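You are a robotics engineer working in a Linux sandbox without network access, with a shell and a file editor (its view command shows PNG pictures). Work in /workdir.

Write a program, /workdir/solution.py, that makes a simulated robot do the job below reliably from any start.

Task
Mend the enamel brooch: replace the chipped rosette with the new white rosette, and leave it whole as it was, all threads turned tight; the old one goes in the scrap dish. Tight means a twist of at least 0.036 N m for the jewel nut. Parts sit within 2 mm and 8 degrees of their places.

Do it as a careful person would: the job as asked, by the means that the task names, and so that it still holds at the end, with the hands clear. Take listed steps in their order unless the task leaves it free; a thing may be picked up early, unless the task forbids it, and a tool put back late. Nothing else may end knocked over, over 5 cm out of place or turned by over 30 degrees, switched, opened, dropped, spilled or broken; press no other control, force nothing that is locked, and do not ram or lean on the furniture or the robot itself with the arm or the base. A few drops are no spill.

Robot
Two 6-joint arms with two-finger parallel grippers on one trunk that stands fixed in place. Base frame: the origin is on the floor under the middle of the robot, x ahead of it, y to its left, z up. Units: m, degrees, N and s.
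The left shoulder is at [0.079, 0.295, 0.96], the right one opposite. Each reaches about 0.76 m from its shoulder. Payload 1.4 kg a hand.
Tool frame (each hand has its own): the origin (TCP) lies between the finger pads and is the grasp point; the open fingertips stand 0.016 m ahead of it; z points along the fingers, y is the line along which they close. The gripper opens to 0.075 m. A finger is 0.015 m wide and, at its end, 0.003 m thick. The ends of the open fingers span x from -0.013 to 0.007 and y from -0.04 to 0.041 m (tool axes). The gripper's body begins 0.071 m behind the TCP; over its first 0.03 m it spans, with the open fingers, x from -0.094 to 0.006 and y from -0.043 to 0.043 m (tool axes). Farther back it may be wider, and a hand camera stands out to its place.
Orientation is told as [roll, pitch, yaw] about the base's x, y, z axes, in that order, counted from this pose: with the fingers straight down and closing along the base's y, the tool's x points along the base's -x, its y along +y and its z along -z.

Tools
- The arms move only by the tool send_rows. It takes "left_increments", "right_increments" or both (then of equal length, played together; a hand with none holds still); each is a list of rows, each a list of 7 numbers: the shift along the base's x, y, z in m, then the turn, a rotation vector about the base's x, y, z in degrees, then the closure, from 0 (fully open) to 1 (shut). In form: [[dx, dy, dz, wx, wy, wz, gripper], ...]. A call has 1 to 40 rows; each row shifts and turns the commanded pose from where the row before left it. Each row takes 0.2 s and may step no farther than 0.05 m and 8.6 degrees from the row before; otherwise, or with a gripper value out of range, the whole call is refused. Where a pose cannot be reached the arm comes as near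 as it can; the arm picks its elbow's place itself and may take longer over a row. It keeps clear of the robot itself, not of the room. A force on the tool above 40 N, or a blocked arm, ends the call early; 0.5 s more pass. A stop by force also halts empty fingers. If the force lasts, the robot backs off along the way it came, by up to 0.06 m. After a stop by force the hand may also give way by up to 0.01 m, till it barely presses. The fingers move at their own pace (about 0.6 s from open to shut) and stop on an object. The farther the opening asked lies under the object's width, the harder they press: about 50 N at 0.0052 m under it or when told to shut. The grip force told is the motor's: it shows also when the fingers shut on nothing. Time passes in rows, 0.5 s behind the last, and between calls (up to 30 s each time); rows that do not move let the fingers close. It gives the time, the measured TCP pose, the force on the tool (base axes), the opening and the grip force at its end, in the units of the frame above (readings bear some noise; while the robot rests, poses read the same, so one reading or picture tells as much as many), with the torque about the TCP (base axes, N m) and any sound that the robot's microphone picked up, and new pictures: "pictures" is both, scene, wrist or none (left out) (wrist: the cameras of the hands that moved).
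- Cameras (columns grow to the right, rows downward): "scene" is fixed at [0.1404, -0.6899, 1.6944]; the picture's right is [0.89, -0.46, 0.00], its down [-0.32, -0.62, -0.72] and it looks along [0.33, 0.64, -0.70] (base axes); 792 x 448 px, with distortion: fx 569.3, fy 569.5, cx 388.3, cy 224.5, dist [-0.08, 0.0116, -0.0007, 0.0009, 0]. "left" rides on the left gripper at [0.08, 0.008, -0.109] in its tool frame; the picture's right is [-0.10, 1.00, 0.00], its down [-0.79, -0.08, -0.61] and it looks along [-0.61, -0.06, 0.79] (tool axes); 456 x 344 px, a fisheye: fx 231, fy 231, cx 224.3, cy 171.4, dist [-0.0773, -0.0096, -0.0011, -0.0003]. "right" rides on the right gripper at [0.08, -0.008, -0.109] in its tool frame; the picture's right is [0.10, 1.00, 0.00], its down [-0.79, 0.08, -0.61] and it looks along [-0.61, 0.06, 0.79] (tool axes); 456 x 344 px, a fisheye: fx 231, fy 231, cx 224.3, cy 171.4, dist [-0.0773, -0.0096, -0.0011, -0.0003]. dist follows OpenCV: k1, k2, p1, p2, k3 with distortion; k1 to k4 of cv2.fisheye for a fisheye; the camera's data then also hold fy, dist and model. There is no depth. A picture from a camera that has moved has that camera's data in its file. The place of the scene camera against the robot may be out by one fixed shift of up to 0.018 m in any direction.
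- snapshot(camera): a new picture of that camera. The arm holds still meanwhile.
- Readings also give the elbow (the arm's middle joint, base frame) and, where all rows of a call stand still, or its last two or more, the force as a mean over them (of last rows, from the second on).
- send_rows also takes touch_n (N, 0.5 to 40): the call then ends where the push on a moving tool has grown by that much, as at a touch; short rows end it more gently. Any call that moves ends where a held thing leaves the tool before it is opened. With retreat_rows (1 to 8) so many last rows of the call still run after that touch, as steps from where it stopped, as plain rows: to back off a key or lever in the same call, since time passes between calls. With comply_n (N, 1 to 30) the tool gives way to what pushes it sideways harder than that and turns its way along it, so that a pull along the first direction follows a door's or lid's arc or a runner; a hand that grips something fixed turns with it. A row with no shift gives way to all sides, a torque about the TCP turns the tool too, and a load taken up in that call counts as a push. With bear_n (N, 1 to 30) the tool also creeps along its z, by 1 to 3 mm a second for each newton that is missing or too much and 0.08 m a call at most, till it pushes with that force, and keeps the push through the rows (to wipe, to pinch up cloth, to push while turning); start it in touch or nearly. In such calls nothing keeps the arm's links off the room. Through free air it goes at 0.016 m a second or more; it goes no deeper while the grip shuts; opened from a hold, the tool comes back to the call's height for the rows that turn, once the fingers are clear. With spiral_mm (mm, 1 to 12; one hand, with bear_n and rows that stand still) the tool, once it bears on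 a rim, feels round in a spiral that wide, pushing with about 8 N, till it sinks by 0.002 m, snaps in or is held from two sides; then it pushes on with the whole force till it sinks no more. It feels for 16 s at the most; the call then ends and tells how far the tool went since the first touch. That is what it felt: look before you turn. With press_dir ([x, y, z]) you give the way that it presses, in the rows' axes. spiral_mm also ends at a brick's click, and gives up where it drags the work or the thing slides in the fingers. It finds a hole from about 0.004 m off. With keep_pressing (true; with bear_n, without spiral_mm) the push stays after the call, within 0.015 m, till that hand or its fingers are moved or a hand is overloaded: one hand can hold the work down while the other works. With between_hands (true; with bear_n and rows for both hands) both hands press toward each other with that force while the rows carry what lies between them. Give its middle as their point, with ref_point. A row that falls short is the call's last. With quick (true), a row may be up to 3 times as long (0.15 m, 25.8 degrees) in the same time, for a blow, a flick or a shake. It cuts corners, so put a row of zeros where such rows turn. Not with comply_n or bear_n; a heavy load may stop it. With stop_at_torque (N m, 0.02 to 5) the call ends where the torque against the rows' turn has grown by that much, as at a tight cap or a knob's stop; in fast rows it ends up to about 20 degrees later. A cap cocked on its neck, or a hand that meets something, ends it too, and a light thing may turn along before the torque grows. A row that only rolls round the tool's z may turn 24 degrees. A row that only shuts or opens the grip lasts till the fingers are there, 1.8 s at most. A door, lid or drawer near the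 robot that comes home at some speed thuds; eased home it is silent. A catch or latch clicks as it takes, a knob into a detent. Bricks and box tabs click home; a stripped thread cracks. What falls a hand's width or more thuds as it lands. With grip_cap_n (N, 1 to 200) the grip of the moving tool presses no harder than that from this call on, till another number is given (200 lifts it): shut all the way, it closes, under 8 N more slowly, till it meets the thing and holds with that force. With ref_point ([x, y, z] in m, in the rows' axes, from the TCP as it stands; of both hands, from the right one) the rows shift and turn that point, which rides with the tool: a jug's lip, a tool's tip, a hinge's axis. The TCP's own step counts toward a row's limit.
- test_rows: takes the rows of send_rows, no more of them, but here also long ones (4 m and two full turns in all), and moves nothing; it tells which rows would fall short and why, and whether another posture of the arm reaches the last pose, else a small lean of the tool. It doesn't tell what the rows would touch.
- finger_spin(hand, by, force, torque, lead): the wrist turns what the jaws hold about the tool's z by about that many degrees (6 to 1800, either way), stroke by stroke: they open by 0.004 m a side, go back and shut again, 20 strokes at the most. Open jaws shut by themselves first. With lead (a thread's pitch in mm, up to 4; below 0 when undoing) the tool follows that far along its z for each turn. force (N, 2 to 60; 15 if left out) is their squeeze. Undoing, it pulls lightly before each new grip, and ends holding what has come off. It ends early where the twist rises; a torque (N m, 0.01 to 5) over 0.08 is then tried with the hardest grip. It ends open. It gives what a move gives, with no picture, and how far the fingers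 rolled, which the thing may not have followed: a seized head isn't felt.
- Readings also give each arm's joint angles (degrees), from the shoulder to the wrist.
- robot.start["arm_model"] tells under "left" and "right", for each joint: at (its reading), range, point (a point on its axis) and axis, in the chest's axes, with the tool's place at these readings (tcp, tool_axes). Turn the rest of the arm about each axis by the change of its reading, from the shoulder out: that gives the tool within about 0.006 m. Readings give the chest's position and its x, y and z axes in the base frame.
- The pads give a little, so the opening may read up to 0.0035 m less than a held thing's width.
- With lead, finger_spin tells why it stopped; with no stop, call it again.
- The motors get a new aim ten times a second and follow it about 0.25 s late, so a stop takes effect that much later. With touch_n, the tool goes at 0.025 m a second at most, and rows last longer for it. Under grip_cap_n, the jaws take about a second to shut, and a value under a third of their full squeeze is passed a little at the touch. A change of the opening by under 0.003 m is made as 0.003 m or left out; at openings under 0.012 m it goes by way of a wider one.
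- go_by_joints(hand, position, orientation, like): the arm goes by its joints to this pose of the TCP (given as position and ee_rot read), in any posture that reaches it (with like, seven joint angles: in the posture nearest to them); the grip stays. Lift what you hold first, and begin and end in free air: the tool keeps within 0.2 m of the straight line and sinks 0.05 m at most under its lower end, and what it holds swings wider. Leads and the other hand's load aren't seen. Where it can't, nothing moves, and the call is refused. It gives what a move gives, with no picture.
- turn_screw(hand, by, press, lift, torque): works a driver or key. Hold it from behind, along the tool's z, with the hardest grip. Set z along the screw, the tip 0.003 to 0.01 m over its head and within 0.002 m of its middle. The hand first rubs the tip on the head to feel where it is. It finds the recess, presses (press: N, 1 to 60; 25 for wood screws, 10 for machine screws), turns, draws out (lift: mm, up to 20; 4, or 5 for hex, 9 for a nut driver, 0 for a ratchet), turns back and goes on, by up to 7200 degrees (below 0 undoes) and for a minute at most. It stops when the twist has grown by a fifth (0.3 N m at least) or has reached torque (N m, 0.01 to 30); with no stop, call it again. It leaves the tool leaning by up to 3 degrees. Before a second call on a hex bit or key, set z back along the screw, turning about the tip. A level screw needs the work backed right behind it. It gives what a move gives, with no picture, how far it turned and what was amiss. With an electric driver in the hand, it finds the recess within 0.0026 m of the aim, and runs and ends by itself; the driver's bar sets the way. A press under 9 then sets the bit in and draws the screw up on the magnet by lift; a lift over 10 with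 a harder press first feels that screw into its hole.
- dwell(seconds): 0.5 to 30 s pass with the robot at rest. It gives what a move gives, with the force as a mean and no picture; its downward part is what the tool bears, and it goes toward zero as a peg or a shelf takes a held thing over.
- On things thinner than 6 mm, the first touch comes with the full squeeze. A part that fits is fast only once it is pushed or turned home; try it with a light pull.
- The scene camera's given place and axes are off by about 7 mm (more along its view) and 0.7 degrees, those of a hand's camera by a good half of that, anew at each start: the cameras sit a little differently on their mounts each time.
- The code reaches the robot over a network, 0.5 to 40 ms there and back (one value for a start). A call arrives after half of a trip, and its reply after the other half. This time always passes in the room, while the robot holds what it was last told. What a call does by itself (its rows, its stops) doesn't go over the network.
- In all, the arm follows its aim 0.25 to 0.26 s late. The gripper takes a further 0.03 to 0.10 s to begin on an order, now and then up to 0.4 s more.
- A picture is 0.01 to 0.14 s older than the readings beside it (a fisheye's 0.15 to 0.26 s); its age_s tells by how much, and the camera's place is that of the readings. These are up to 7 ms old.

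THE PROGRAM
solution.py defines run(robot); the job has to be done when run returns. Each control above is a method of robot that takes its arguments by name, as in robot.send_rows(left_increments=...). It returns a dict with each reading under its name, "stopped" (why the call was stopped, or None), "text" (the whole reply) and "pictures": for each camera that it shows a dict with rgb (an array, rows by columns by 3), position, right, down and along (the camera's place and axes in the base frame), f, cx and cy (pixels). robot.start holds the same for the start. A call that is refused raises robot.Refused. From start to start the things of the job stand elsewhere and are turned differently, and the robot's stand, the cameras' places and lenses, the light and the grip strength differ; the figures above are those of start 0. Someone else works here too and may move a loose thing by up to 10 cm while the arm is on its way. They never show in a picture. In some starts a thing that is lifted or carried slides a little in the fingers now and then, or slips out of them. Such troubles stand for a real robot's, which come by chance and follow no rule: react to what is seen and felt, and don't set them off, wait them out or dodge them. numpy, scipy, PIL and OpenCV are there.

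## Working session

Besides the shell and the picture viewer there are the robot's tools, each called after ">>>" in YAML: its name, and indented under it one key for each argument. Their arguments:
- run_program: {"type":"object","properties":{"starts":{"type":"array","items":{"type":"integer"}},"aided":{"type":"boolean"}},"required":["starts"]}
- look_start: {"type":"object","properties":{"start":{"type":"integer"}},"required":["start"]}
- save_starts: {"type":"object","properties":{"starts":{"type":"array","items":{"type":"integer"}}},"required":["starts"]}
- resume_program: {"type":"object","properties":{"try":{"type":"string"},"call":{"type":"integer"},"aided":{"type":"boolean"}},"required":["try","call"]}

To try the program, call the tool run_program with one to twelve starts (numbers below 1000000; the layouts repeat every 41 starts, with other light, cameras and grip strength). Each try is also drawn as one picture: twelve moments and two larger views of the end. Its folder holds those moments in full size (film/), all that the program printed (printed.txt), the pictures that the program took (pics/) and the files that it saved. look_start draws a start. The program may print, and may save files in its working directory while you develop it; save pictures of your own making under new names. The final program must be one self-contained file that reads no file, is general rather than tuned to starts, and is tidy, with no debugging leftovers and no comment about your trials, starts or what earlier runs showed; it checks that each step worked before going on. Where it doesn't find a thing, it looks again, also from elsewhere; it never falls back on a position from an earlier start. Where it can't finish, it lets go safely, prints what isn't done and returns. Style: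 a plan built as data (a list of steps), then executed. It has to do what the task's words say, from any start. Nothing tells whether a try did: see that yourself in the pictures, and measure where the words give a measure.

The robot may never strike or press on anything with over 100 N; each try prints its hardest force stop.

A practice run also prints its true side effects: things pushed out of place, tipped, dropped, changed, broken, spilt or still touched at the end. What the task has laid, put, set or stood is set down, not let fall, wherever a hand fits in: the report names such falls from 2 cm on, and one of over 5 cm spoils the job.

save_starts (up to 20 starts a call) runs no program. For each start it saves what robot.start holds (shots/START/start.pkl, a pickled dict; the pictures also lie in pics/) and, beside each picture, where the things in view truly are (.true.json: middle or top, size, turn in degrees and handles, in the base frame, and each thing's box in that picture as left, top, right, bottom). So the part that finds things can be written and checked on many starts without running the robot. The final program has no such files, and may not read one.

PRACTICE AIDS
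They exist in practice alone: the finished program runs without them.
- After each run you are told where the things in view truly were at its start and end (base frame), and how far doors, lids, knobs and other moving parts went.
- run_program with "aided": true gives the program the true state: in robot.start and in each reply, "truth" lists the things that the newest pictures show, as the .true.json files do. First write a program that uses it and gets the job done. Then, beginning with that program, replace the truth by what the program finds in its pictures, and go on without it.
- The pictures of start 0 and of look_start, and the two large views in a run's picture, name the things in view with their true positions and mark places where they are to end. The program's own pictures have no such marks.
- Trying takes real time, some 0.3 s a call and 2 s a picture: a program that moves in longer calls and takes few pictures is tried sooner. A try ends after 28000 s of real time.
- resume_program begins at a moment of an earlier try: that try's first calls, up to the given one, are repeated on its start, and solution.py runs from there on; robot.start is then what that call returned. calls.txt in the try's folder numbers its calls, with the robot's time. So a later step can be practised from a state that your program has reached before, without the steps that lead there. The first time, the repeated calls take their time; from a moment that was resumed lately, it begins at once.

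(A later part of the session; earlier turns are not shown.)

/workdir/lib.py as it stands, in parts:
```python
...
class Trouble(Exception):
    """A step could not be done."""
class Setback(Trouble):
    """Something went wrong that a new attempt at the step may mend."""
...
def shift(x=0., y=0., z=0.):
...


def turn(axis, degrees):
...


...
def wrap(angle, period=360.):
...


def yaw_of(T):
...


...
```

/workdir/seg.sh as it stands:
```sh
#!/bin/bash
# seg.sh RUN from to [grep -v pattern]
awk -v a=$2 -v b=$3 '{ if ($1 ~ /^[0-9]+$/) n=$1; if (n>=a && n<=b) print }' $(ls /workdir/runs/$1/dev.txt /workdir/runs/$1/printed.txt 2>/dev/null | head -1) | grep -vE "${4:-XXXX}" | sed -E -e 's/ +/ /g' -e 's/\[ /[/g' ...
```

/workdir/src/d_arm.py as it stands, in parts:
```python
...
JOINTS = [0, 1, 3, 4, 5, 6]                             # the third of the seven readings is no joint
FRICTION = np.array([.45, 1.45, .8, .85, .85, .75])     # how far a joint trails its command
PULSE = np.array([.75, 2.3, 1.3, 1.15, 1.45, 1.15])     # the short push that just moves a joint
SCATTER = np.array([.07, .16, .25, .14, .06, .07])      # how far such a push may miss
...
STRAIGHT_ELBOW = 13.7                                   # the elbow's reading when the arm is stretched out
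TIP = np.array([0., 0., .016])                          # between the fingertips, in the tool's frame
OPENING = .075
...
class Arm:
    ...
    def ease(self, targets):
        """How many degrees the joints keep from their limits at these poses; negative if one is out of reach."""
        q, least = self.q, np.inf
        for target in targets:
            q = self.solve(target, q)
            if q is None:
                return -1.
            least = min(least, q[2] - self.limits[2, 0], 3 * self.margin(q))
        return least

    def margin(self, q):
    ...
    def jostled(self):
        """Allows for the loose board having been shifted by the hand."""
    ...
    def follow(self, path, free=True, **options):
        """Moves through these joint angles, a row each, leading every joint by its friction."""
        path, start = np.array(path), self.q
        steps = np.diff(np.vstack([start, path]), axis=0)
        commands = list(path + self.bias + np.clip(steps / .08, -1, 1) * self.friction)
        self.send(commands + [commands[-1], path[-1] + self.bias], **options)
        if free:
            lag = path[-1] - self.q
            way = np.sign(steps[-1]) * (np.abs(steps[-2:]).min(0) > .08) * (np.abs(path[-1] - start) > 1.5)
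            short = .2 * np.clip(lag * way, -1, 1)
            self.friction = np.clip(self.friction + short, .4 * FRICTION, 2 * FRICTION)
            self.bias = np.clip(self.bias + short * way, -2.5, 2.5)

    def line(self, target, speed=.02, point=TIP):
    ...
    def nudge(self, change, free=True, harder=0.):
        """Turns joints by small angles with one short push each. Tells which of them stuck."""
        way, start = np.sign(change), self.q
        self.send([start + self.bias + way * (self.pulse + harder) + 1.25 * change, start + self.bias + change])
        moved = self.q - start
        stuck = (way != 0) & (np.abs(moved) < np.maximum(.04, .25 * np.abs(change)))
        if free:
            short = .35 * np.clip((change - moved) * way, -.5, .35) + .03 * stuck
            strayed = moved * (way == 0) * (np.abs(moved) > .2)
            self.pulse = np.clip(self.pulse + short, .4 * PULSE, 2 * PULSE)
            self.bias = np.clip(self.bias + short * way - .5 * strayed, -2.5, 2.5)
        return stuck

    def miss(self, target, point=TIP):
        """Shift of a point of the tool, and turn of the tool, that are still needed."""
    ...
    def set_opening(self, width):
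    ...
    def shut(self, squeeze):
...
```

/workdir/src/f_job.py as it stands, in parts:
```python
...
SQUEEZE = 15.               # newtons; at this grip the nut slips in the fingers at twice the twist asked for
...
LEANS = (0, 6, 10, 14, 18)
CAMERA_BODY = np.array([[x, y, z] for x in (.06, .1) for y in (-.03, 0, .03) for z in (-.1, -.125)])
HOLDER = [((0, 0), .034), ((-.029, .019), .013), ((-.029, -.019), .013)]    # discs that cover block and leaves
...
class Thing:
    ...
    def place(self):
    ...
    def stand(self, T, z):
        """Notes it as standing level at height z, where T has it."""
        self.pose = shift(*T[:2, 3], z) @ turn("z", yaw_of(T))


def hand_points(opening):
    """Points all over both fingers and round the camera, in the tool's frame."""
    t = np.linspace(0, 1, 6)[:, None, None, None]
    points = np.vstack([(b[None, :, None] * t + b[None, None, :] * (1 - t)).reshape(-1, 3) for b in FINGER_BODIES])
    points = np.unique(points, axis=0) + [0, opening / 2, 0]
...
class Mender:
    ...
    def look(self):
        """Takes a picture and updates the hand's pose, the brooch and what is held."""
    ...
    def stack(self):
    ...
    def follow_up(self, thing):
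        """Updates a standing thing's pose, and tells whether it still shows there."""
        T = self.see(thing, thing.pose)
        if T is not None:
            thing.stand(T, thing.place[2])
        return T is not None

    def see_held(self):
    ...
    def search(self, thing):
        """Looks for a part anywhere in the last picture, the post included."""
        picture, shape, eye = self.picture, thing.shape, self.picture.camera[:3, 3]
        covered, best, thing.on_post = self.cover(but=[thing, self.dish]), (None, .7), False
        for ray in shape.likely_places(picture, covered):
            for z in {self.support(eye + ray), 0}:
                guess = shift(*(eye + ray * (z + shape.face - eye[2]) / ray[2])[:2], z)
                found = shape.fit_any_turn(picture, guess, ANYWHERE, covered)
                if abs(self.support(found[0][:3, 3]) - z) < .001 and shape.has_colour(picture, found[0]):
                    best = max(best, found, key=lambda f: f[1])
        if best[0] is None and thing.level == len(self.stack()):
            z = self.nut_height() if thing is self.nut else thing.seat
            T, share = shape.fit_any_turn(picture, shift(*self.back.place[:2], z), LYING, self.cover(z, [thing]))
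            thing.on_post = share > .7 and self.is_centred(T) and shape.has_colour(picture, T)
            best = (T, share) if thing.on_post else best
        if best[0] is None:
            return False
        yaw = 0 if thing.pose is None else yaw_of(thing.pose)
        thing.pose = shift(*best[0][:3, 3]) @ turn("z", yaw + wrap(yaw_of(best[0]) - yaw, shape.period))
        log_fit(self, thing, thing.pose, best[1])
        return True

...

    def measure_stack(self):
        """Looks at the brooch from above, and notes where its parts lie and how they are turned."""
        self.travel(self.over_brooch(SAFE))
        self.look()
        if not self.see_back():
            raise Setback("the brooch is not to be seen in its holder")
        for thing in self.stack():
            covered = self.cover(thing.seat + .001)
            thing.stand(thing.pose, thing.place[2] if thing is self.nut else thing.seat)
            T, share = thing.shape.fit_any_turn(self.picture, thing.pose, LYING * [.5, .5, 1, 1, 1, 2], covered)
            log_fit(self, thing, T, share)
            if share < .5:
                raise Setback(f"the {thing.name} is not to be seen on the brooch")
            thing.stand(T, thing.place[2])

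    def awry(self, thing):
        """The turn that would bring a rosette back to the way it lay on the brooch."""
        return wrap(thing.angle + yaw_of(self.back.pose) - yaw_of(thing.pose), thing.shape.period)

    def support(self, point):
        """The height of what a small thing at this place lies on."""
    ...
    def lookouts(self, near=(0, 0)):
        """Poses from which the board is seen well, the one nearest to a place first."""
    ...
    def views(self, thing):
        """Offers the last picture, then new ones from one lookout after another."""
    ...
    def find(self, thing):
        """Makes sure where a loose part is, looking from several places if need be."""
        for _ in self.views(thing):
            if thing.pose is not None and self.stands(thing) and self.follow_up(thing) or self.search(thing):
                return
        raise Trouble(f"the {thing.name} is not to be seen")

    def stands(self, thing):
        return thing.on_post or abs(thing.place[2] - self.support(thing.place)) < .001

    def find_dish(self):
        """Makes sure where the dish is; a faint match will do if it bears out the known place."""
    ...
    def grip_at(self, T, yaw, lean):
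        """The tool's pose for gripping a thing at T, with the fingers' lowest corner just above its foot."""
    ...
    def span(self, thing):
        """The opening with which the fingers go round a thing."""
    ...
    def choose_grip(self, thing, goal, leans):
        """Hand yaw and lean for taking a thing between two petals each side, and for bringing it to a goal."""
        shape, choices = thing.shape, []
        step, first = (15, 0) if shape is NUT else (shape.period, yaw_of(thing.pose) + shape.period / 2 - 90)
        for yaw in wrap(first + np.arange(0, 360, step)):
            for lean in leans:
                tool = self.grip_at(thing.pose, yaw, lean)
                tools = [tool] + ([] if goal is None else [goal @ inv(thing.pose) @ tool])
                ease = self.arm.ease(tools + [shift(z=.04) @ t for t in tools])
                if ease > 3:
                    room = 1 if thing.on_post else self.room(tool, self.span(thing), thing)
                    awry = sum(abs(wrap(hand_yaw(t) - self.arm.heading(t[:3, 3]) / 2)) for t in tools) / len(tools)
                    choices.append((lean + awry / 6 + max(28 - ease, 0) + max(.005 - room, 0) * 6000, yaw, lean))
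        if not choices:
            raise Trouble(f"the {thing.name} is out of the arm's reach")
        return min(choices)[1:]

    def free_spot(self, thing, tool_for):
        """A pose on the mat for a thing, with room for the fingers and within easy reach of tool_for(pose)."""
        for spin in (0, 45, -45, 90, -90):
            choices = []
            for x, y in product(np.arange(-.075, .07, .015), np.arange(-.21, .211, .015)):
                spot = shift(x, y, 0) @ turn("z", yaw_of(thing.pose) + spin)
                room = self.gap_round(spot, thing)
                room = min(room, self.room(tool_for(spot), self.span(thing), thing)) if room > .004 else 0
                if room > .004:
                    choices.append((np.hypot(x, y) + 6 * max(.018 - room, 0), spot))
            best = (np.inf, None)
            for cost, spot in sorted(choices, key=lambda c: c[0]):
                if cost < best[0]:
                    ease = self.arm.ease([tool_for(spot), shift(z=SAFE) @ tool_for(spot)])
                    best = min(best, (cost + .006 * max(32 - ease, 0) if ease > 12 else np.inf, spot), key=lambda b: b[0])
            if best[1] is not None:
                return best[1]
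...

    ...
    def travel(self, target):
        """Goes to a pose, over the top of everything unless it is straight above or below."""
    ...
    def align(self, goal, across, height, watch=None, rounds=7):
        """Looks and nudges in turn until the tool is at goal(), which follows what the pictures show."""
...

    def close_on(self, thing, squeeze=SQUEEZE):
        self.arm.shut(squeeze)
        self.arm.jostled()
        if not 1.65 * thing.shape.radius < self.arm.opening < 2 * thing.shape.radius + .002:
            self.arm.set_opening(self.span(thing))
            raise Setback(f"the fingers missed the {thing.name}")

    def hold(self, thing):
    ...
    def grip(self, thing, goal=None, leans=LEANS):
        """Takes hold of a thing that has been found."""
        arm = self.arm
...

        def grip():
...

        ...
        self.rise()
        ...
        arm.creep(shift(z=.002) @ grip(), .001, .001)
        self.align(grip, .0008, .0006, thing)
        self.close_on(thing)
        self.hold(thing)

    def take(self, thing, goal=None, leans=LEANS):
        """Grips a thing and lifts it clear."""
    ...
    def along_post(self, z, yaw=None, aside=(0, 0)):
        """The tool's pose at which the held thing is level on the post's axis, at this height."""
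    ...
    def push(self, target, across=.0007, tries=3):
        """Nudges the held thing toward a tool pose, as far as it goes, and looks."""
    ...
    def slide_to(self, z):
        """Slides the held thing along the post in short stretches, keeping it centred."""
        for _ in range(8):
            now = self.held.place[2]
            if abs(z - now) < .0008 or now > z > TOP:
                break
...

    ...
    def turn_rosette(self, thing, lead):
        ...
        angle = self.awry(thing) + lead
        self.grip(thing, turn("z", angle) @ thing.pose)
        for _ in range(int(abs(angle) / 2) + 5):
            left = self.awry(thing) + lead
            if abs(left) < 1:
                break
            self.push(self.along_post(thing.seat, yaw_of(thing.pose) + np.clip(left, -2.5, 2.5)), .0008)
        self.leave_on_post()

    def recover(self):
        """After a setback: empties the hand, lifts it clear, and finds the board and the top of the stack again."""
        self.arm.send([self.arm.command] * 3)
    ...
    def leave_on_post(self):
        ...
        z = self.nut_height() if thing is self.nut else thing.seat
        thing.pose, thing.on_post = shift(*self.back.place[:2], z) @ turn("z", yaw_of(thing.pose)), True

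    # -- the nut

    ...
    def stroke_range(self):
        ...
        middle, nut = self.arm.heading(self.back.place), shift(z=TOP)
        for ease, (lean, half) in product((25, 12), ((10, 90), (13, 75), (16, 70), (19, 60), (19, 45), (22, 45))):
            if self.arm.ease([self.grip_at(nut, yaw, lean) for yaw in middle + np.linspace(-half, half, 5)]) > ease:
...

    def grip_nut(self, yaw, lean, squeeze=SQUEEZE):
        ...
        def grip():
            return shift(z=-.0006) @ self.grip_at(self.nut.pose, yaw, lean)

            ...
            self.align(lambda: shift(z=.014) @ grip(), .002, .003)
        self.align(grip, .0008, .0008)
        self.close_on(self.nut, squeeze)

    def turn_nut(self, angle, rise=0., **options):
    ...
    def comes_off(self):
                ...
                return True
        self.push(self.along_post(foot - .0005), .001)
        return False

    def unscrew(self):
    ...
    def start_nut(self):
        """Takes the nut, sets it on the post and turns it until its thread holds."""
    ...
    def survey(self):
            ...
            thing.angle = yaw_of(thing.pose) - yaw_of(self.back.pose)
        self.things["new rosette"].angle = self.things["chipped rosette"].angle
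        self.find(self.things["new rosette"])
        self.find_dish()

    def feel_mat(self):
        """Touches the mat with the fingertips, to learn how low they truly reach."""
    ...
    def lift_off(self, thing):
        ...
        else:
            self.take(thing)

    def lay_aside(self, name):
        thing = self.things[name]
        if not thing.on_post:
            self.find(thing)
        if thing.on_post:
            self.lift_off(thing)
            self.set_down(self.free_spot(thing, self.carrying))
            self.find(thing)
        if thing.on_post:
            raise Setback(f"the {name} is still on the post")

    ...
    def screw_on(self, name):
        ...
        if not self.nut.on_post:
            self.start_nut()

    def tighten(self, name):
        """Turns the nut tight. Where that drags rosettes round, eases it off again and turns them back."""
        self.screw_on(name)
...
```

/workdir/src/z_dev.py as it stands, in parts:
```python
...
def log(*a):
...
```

View /workdir/my/v.png

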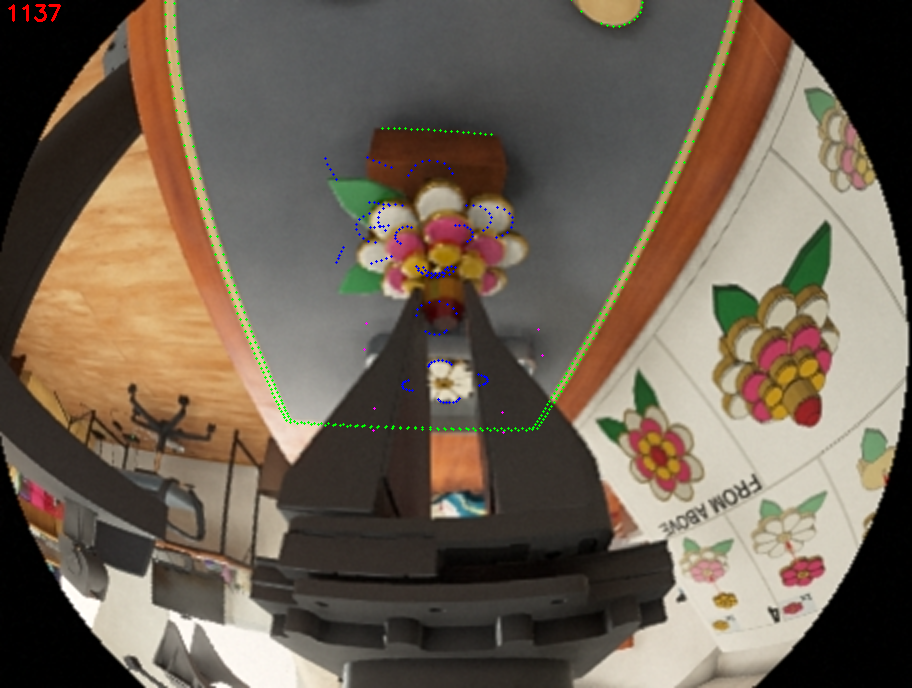

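```bash
cd /workdir && rm -rf src_ctx7 && cp -r src src_ctx7 && python3 - <<'E'
import re
def sub(f,a,b,n=1):
    s=open(f).read(); assert s.count(a)==n,(f,a,s.count(a)); open(f,'w').write(s.replace(a,b))
D,F='src/d_arm.py','src/f_job.py'
sub(D,"FRICTION = np.array([.45, 1.45, .8, .85, .85, .75])     # how far a joint trails its command","FRICTION = np.array([.47, 1.6, .95, .85, .85, .85])     # how far a joint trails its command")
sub(D,"PULSE = np.array([.75, 2.3, 1.3, 1.15, 1.45, 1.15])     # the short push that just moves a joint","PULSE = np.array([.78, 2.6, 1.3, 1.35, 1.35, 1.2])      # the short push that just moves a joint")
sub(D,"TIP = np.array","EASY = 45.                                              # the ease from which the arm keeps steady\nTIP = np.array")
sub(D,"3 * self.margin(q))","5 * self.margin(q))")
sub(D,"""            short = .2 * np.clip(lag * way, -1, 1)
            self.friction = np.clip(self.friction + short, .4 * FRICTION, 2 * FRICTION)
            self.bias = np.clip(self.bias + short * way, -2.5, 2.5)
""","""            short = .15 * np.clip(lag * way, -1, 1)
            self.friction = np.clip(self.friction + short, .6 * FRICTION, 1.5 * FRICTION)
            self.bias = np.clip(self.bias + .4 * short * way, -.4, .4)
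""")
sub(D,"""            short = .35 * np.clip((change - moved) * way, -.5, .35) + .03 * stuck
            strayed = moved * (way == 0) * (np.abs(moved) > .2)
            self.pulse = np.clip(self.pulse + short, .4 * PULSE, 2 * PULSE)
            self.bias = np.clip(self.bias + short * way - .5 * strayed, -2.5, 2.5)
""","""            short = .25 * np.clip((change - moved) * way, -.5, .35) + .03 * stuck
            self.pulse = np.clip(self.pulse + short, .6 * PULSE, 1.7 * PULSE)
            self.bias = np.clip(self.bias + .4 * short * way, -.4, .4)
""")
sub(F,"lean + awry / 6 + max(28 - ease, 0) +","lean + awry / 6 + .7 * max(EASY - ease, 0) +")
sub(F,".006 * max(32 - ease, 0)",".004 * max(EASY - ease, 0)")
sub(F,"""product((25, 12), ((10, 90), (13, 75), (16, 70), (19, 60), (19, 45), (22, 45))):""","""product((EASY - 5, 25, 12), STROKES):""")
sub(F,"CAMERA_BODY =","STROKES = ((10, 90), (13, 80), (16, 70), (19, 65), (22, 60), (26, 60), (26, 45))    # lean and half the turn\nCAMERA_BODY =")
# closing
sub(F,'''    def close_on(self, thing, squeeze=SQUEEZE):
        self.arm.shut(squeeze)
        self.arm.jostled()
        if not 1.65 * thing.shape.radius < self.arm.opening < 2 * thing.shape.radius + .002:
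            self.arm.set_opening(self.span(thing))
            raise Setback(f"the fingers missed the {thing.name}")
''','''    def close_on(self, thing, grip, across, height, squeeze=SQUEEZE):
        """Brings the open fingers to the pose grip() and shuts them; once more if the arm sags or starts up."""
        arm, opening = self.arm, self.arm.opening
        for _ in range(4):
            self.align(grip, across, height, None if thing.on_post and thing is self.nut else thing)
            arm.shut(squeeze)
            arm.jostled()
            gripped = 1.65 * thing.shape.radius < arm.opening < 2 * thing.shape.radius + .002
            if gripped and abs(arm.miss(grip())[2]) < height + .0012:
                return
            log("regrip", arm.opening * 1e3, arm.miss(grip())[2] * 1e3)
            arm.set_opening(opening)
        raise Setback(f"the fingers missed the {thing.name}")
''')
sub(F,'''        self.align(grip, .0008, .0006, thing)
        self.close_on(thing)
''','''        self.close_on(thing, grip, .0009, .0007)
''')
sub(F,"return shift(z=-.0006) @ self.grip_at(self.nut.pose, yaw, lean)","return shift(z=-.0003) @ self.grip_at(self.nut.pose, yaw, lean)")
sub(F,'''        self.align(grip, .0008, .0008)
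        self.close_on(self.nut, squeeze)
''','''        self.close_on(self.nut, grip, .0012, .001, squeeze)
''')
sub(F,'''        self.push(self.along_post(foot - .0005), .001)
        return False
''','''        self.slide_to(foot)
        return False
''')
sub(F,'''        self.grip(thing, turn("z", angle) @ thing.pose)
''','''        self.grip(thing, turn("z", angle) @ thing.pose)
        thing.on_post = True
''')
E
grep -n "slide_to" src/f_job.py; grep -h "pull" runs/028_start*/dev.txt | cut -c1-60 | tr '\n' ';'
```

```text
429:            self.slide_to(TOP + .004)
448:    def slide_to(self, z):
593:        self.slide_to(foot)
765:            self.slide_to(thing.seat)
182 pull 4.27 0.4 2.63 0.91 ;187 pull 7.55 0.35 3.34 1.0 ;622 pull 4.36 1.68 0.29 1.0 ;562 pull 7.04 8.02 0.32 0.83 ;601 pull 5.86 1.62 4.18 0.59 ;605 pull 7.13 1.67 4.93 0.51 ;288 pull 3.11 1.4 0.79 0.68 ;293 pull 6.25 0.43 4.07 0.92 ;761 pull 5.1 0.4 3.62 0.85 ;765 pull 6.04 0.45 4.58 0.88 ;835 pull 3.29 1.64 0.7 1.0 ;210 pull 3.78 2.06 2.73 0.94 ;212 pull 5.99 1.84 3.83 0.79 ;641 pull 4.69 1.81 0.44 1.0 ;167 pull 5.16 0.48 2.58 1.0 ;171 pull 7.03 0.49 3.87 0.97 ;646 pull 5.15 3.06 0.37 1.0 ;204 pull 2.42 0.54 0.93 0.94 ;207 pull 6.31 0.56 4.11 0.92 ;688 pull 4.54 1.68 0.22 1.0 ;462 pull 13.54 9.66 0.08 1.0 ;490 pull 1.31 1.15 0.4 0.87 ;496 pull 6.7 0.41 4.97 0.97 ;1128 pull 18.76 11.02 0.32 0.85 ;177 pull 4.83 0.57 1.6 0.88 ;181 pull 7.07 0.61 3.96 0.97 ;601 pull 3.75 2.3 0.48 1.0 ;
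```

```bash
cd /workdir && python3 ty.py 028_start19 630 700 "jewel,yellow,pink,new,brooch back" | head -30; ./seg.sh 028_start19 636 660 "fit back|      jewel" 200; python3 ty.py 028_start20 675 720 "jewel,yellow,pink,new,brooch back" | head -20
```

```text
630 jewel [0, 1, 58] y42 t1 | yellow [0, 0, 41] y-84 t0 | pink [0, 0, 35] y-84 t0 | new [0, 0, 30] y-85 t0 | back [-11, 0, 32] y-89 t0
631 jewel [-2, -1, 58] y43 t1 | yellow [0, 0, 41] y-84 t0 | pink [0, 0, 35] y-84 t0 | new [0, 0, 30] y-85 t0 | back [-11, 0, 32] y-89 t0
633 jewel [1, 1, 58] y43 t0 | yellow [0, 0, 41] y-84 t0 | pink [0, 0, 35] y-84 t0 | new [0, 0, 30] y-85 t0 | back [-11, 0, 32] y-89 t0
635 jewel [2, 2, 57] y43 t0 | yellow [0, 0, 41] y-84 t0 | pink [0, 0, 35] y-84 t0 | new [0, 0, 30] y-85 t0 | back [-11, 0, 32] y-89 t0
636 jewel [0, 0, 54] y41 t1 | yellow [0, 0, 41] y-70 t1 | pink [0, 0, 35] y-69 t1 | new [-1, 0, 30] y-66 t1 | back [-11, 0, 33] y-90 t1
637 jewel [0, 0, 54] y41 t1 | yellow [0, 0, 41] y-70 t1 | pink [0, 0, 36] y-69 t1 | new [-1, 0, 30] y-66 t1 | back [-11, 0, 33] y-90 t1
638 jewel [0, 0, 54] y41 t1 | yellow [0, 0, 41] y-70 t1 | pink [0, 0, 36] y-70 t1 | new [0, 0, 30] y-66 t1 | back [-11, 0, 33] y-90 t1
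640 jewel [0, 0, 54] y-69 t1 | yellow [0, 0, 41] y-70 t1 | pink [0, 0, 36] y-70 t1 | new [-1, 0, 30] y-67 t1 | back [-12, 0, 32] y-90 t1
641 jewel [0, 1, 61] y-68 t2 | yellow [0, 1, 48] y-70 t2 | pink [0, 1, 43] y-69 t2 | new [0, 1, 37] y-66 t2 | back [-11, 1, 39] y-90 t2
642 jewel [-1, 0, 60] y-69 t2 | yellow [0, 0, 47] y-70 t2 | pink [0, 0, 41] y-70 t2 | new [0, 0, 36] y-67 t2 | back [-11, 0, 38] y-90 t2
643 jewel [-1, -1, 57] y-68 t1 | yellow [0, -1, 44] y-70 t1 | pink [0, -1, 39] y-69 t1 | new [-1, -1, 33] y-66 t1 | back [-12, -1, 36] y-90 t1
644 jewel [0, -1, 57] y-68 t2 | yellow [0, 0, 45] y-70 t2 | pink [0, 0, 39] y-69 t2 | new [0, 0, 33] y-66 t2 | back [-11, 0, 36] y-90 t2
645 jewel [0, 0, 59] y-68 t1 | yellow [0, 0, 46] y-70 t1 | pink [0, 0, 41] y-69 t1 | new [0, 0, 35] y-66 t1 | back [-11, 0, 38] y-90 t1
647 jewel [-1, 0, 57] y-68 t2 | yellow [0, 0, 45] y-70 t2 | pink [0, 0, 39] y-69 t2 | new [0, 0, 33] y-66 t2 | back [-11, 0, 36] y-90 t2
648 jewel [-1, 0, 57] y-68 t2 | yellow [0, 0, 44] y-70 t2 | pink [0, 0, 39] y-69 t2 | new [0, 0, 33] y-66 t2 | back [-11, 0, 35] y-90 t2
649 jewel [0, 0, 55] y-68 t2 | yellow [0, 0, 43] y-70 t2 | pink [0, 0, 37] y-69 t2 | new [0, 0, 31] y-66 t2 | back [-11, 0, 34] y-90 t2
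650 jewel [0, 0, 55] y-68 t2 | yellow [0, 0, 42] y-70 t2 | pink [0, 0, 37] y-69 t2 | new [0, 0, 31] y-66 t2 | back [-11, 0, 34] y-90 t2
651 jewel [0, 0, 54] y-68 t1 | yellow [0, 0, 41] y-70 t1 | pink [0, 0, 36] y-69 t1 | new [0, 0, 30] y-66 t1 | back [-11, 0, 32] y-90 t1
653 jewel [0, 0, 54] y-68 t0 | yellow [1, 0, 41] y-70 t0 | pink [0, 0, 35] y-70 t0 | new [0, 0, 30] y-66 t0 | back [-11, 0, 32] y-90 t0
668 jewel [0, 0, 54] y-68 t0 | yellow [1, 0, 41] y-70 t0 | pink [0, 0, 35] y-70 t0 | new [0, 0, 30] y-67 t0 | back [-11, 0, 32] y-90 t0
669 jewel [0, 0, 56] y112 t0 | yellow [0, 0, 43] y-72 t0 | pink [0, 0, 37] y-71 t0 | new [0, 0, 32] y-68 t0 | back [-11, 0, 34] y-91 t0
670 jewel [0, 0, 54] y112 t0 | yellow [0, 0, 41] y-72 t0 | pink [0, 0, 35] y-71 t0 | new [0, 0, 30] y-68 t0 | back [-11, 0, 32] y-91 t0
679 jewel [0, 0, 54] y113 t0 | yellow [0, 0, 41] y-71 t0 | pink [0, 0, 36] y-71 t0 | new [0, 0, 30] y-67 t0 | back [-11, 0, 33] y-91 t0
680 jewel [0, 0, 53] y-67 t0 | yellow [0, 0, 41] y-72 t0 | pink [0, 0, 35] y-71 t0 | new [0, 0, 30] y-68 t0 | back [-11, 0, 32] y-91 t0
692 jewel [0, 0, 54] y113 t0 | yellow [0, 0, 42] y-72 t0 | pink [0, 0, 36] y-71 t0 | new [0, 0, 31] y-68 t0 | back [-11, 0, 33] y-91 t0
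693 jewel [0, 0, 53] y113 t0 | yellow [0, 0, 41] y-74 t0 | pink [0, 0, 35] y-71 t0 | new [0, 0, 30] y-68 t0 | back [-11, 0, 32] y-91 t0
639 look True 0.99 tip [0.29 -0.04 52.39] tilt 7.8 yaw 64.1 open 12.5 jump [-0.12 0.3 -0.03] 
639 fit jewel nut [0.25 0.01 47.52] yaw -129.8 tilt 1.1 share 1.000 in hand [0.62 0.07 4.82] 
639 pushed [0.25 0.01 47.52] 
640 TURN -110.0 gone -109.3 screwed 109 tip [-1.92 0.8 51.86] F [-0.3 -0.7 -1.3] T [-0.04 -0.01 0.05] open 12.5 grip 16.4 cmd-q [-0.01 0.72 -1.04 0.69 -0.06 0.49] None 
646 look True 0.99 tip [-0.82 -0.05 57.23] tilt 8.7 yaw -45.4 open 12.5 jump [0.05 0.81 -0.05] 
646 fit jewel nut [-0.36 -0.32 52.36] yaw 120.7 tilt 1.0 share 1.000 in hand [0.22 0.09 4.89] 
646 pull 5.15 3.06 0.37 1.0 
652 look True 1.00 tip [-0.77 0.56 52.29] tilt 8.9 yaw -45.0 open 12.5 jump [1.11 0.08 -0.15] 
652 fit jewel nut [-0.41 0.41 47.43] yaw 121.1 tilt 0.7 share 1.000 in hand [0.4 0.12 4.86] 
653 ===== tighten jewel nut 
653 fit jewel nut [-0.35 0.21 47.21] yaw 121.1 tilt 0.0 share 1.000 
656 look True 0.99 tip [1.66 -3.64 51.38] tilt 9.7 yaw 133.8 open 36.5 jump [2.06 0.92 -0.06] 
656 miss [-1. 3.54 -0.17 0.18 0.26 0.11] 
660 look True 0.99 tip [1.37 0.61 51.68] tilt 9.4 yaw 134.4 open 36.5 jump [-0.13 -1.13 -0.19] 
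660 miss [-0.79 -0.39 -0.47 -0.03 0.89 -0.47] 
675 jewel [1, 0, 59] y4 t2 | yellow [0, -1, 41] y-84 t0 | pink [0, -1, 35] y-86 t0 | new [1, -1, 30] y-87 t0 | back [-11, -1, 32] y-90 t0
676 jewel [2, -4, 59] y3 t1 | yellow [0, -1, 41] y-84 t0 | pink [0, -1, 35] y-86 t0 | new [1, -1, 30] y-87 t0 | back [-11, -1, 32] y-90 t0
677 jewel [0, -2, 59] y2 t2 | yellow [0, -1, 41] y-84 t0 | pink [0, -1, 35] y-86 t0 | new [1, -1, 30] y-87 t0 | back [-11, -1, 32] y-90 t0
678 jewel [0, -2, 56] y2 t2 | yellow [0, -1, 41] y-84 t0 | pink [0, -1, 35] y-86 t0 | new [1, -1, 30] y-87 t0 | back [-11, -1, 32] y-90 t0
679 jewel [0, -2, 55] y5 t2 | yellow [0, -1, 41] y-64 t2 | pink [0, -1, 36] y-79 t2 | new [0, -1, 30] y-68 t2 | back [-11, -1, 33] y-90 t2
682 jewel [0, 1, 54] y-122 t1 | yellow [0, 0, 41] y-64 t1 | pink [0, 1, 36] y-80 t1 | new [1, 0, 30] y-68 t1 | back [-11, 0, 32] y-90 t1
683 jewel [0, 1, 55] y-122 t1 | yellow [0, 0, 43] y-64 t1 | pink [1, 1, 37] y-80 t1 | new [1, 0, 31] y-68 t1 | back [-11, 0, 34] y-90 t1
684 jewel [0, 1, 56] y-122 t1 | yellow [1, 0, 43] y-64 t1 | pink [1, 1, 37] y-79 t1 | new [1, 0, 32] y-68 t1 | back [-11, 0, 34] y-90 t1
685 jewel [0, 1, 56] y-122 t2 | yellow [1, 1, 44] y-64 t2 | pink [1, 1, 38] y-79 t2 | new [1, 0, 32] y-67 t2 | back [-11, 0, 35] y-90 t2
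686 jewel [0, 1, 57] y-122 t2 | yellow [1, 1, 44] y-64 t2 | pink [1, 1, 38] y-79 t2 | new [1, 0, 32] y-68 t2 | back [-11, 0, 35] y-90 t2
687 jewel [0, 1, 58] y-122 t2 | yellow [1, 1, 45] y-64 t2 | pink [1, 1, 40] y-79 t2 | new [1, 0, 34] y-68 t2 | back [-11, 1, 37] y-90 t2
689 jewel [0, 0, 54] y-121 t0 | yellow [0, 0, 41] y-64 t0 | pink [0, 0, 35] y-79 t0 | new [0, 0, 30] y-68 t0 | back [-12, 0, 32] y-90 t0
690 jewel [0, 0, 54] y-122 t0 | yellow [0, 0, 41] y-64 t0 | pink [0, 0, 35] y-79 t0 | new [0, 0, 30] y-68 t0 | back [-12, 0, 32] y-90 t0
691 jewel [0, 0, 54] y-122 t0 | yellow [0, 0, 41] y-64 t0 | pink [0, 0, 35] y-79 t0 | new [0, -1, 30] y-68 t0 | back [-12, 0, 32] y-90 t0
```

```bash
cd /workdir && python3 - <<'E'
def sub(f,a,b,n=1):
    s=open(f).read(); assert s.count(a)==n,(f,a,s.count(a)); open(f,'w').write(s.replace(a,b))
D,F='src/d_arm.py','src/f_job.py'
sub(F,'''        self.pose = shift(*T[:2, 3], z) @ turn("z", yaw_of(T))
''','''        self.pose = shift(*T[:2, 3], z) @ turn("z", yaw_of(T))

    def alike(self, T, spin=0.):
        """Of the poses that look like T, the one nearest to its last pose turned by `spin`."""
        change = yaw_of(T) - spin - (0 if self.pose is None else yaw_of(self.pose))
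        return T @ turn("z", wrap(change, self.shape.period) - change)
''')
sub(F,'''        yaw = 0 if thing.pose is None else yaw_of(thing.pose)
        thing.pose = shift(*best[0][:3, 3]) @ turn("z", yaw + wrap(yaw_of(best[0]) - yaw, shape.period))
''','''        thing.stand(thing.alike(best[0]), best[0][2, 3])
''')
sub(F,'''    def measure_stack(self):
        """Looks at the brooch from above, and notes where its parts lie and how they are turned."""''','''    def measure_stack(self, drag=0.):
        """Looks at the brooch from above and notes how its parts lie, expecting them turned by about `drag`."""''')
sub(F,'''            thing.stand(T, thing.place[2])

    def awry''','''            thing.stand(thing.alike(T, drag), thing.place[2])

    def awry''')
sub(F,"yaw_of(thing.pose), thing.shape.period)\n\n    def support","yaw_of(thing.pose))\n\n    def support")
sub(F,'''        """Makes sure where a loose part is, looking from several places if need be."""
        for _ in self.views(thing):
            if thing.pose is not None and self.stands(thing) and self.follow_up(thing) or self.search(thing):
                return
        raise Trouble(f"the {thing.name} is not to be seen")

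    def stands(self, thing):
        return thing.on_post or abs(thing.place[2] - self.support(thing.place)) < .001
''','''        """Makes sure where a part is, looking from several places. A new place has to show in two pictures."""
        for _ in self.views(thing):
            if self.still_stands(thing):
                return
            if self.search(thing):
                self.travel(next(self.lookouts(thing.place[:2]), self.arm.tool))
                self.look()
                if self.still_stands(thing):
                    return
        raise Trouble(f"the {thing.name} is not to be seen")

    def still_stands(self, thing):
        if thing.pose is None:
            return False
        return (thing.on_post or abs(thing.place[2] - self.support(thing.place)) < .001) and self.follow_up(thing)
''')
sub(F,'''        self.things["new rosette"].angle = self.things["chipped rosette"].angle
        self.find(self.things["new rosette"])
''','''        new, old = self.things["new rosette"], self.things["chipped rosette"]
        self.find(new)
        new.angle = yaw_of(new.alike(old.pose)) - yaw_of(self.back.pose)
''')
sub(F,'''        else:
            self.take(thing)

    def lay_aside''','''        else:
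            self.measure_stack(5)
            self.take(thing)

    def lay_aside''')
sub(F,'''            self.start_nut()

''','''            self.start_nut()
            self.measure_stack(10)

''')
sub(F,'''np.clip(left, -2.5, 2.5)), .0008)
        self.leave_on_post()
''','''np.clip(left, -2.5, 2.5)), .0008)
        self.leave_on_post()
        for upper in self.stack()[thing.level + 1:]:
            upper.pose = upper.pose @ turn("z", angle)
''')
sub(F,'''        for _ in range(8):
            now = self.held.place[2]
            if abs(z - now) < .0008 or''','''        for patience in np.linspace(.0007, .002, 8):
            now = self.held.place[2]
            if abs(z - now) < patience or''')
sub(F,'''            self.find_dish()
            self.take(thing)
            for''','''            self.find_dish()
            self.lift_off(thing)
            for''')
sub(F,'''        else:
            self.measure_stack(5)
            self.take(thing)
''','''        else:
            if thing.on_post:
                self.measure_stack(5)
            self.take(thing)
''')
E
./build.sh
```

```text
(no output)
```

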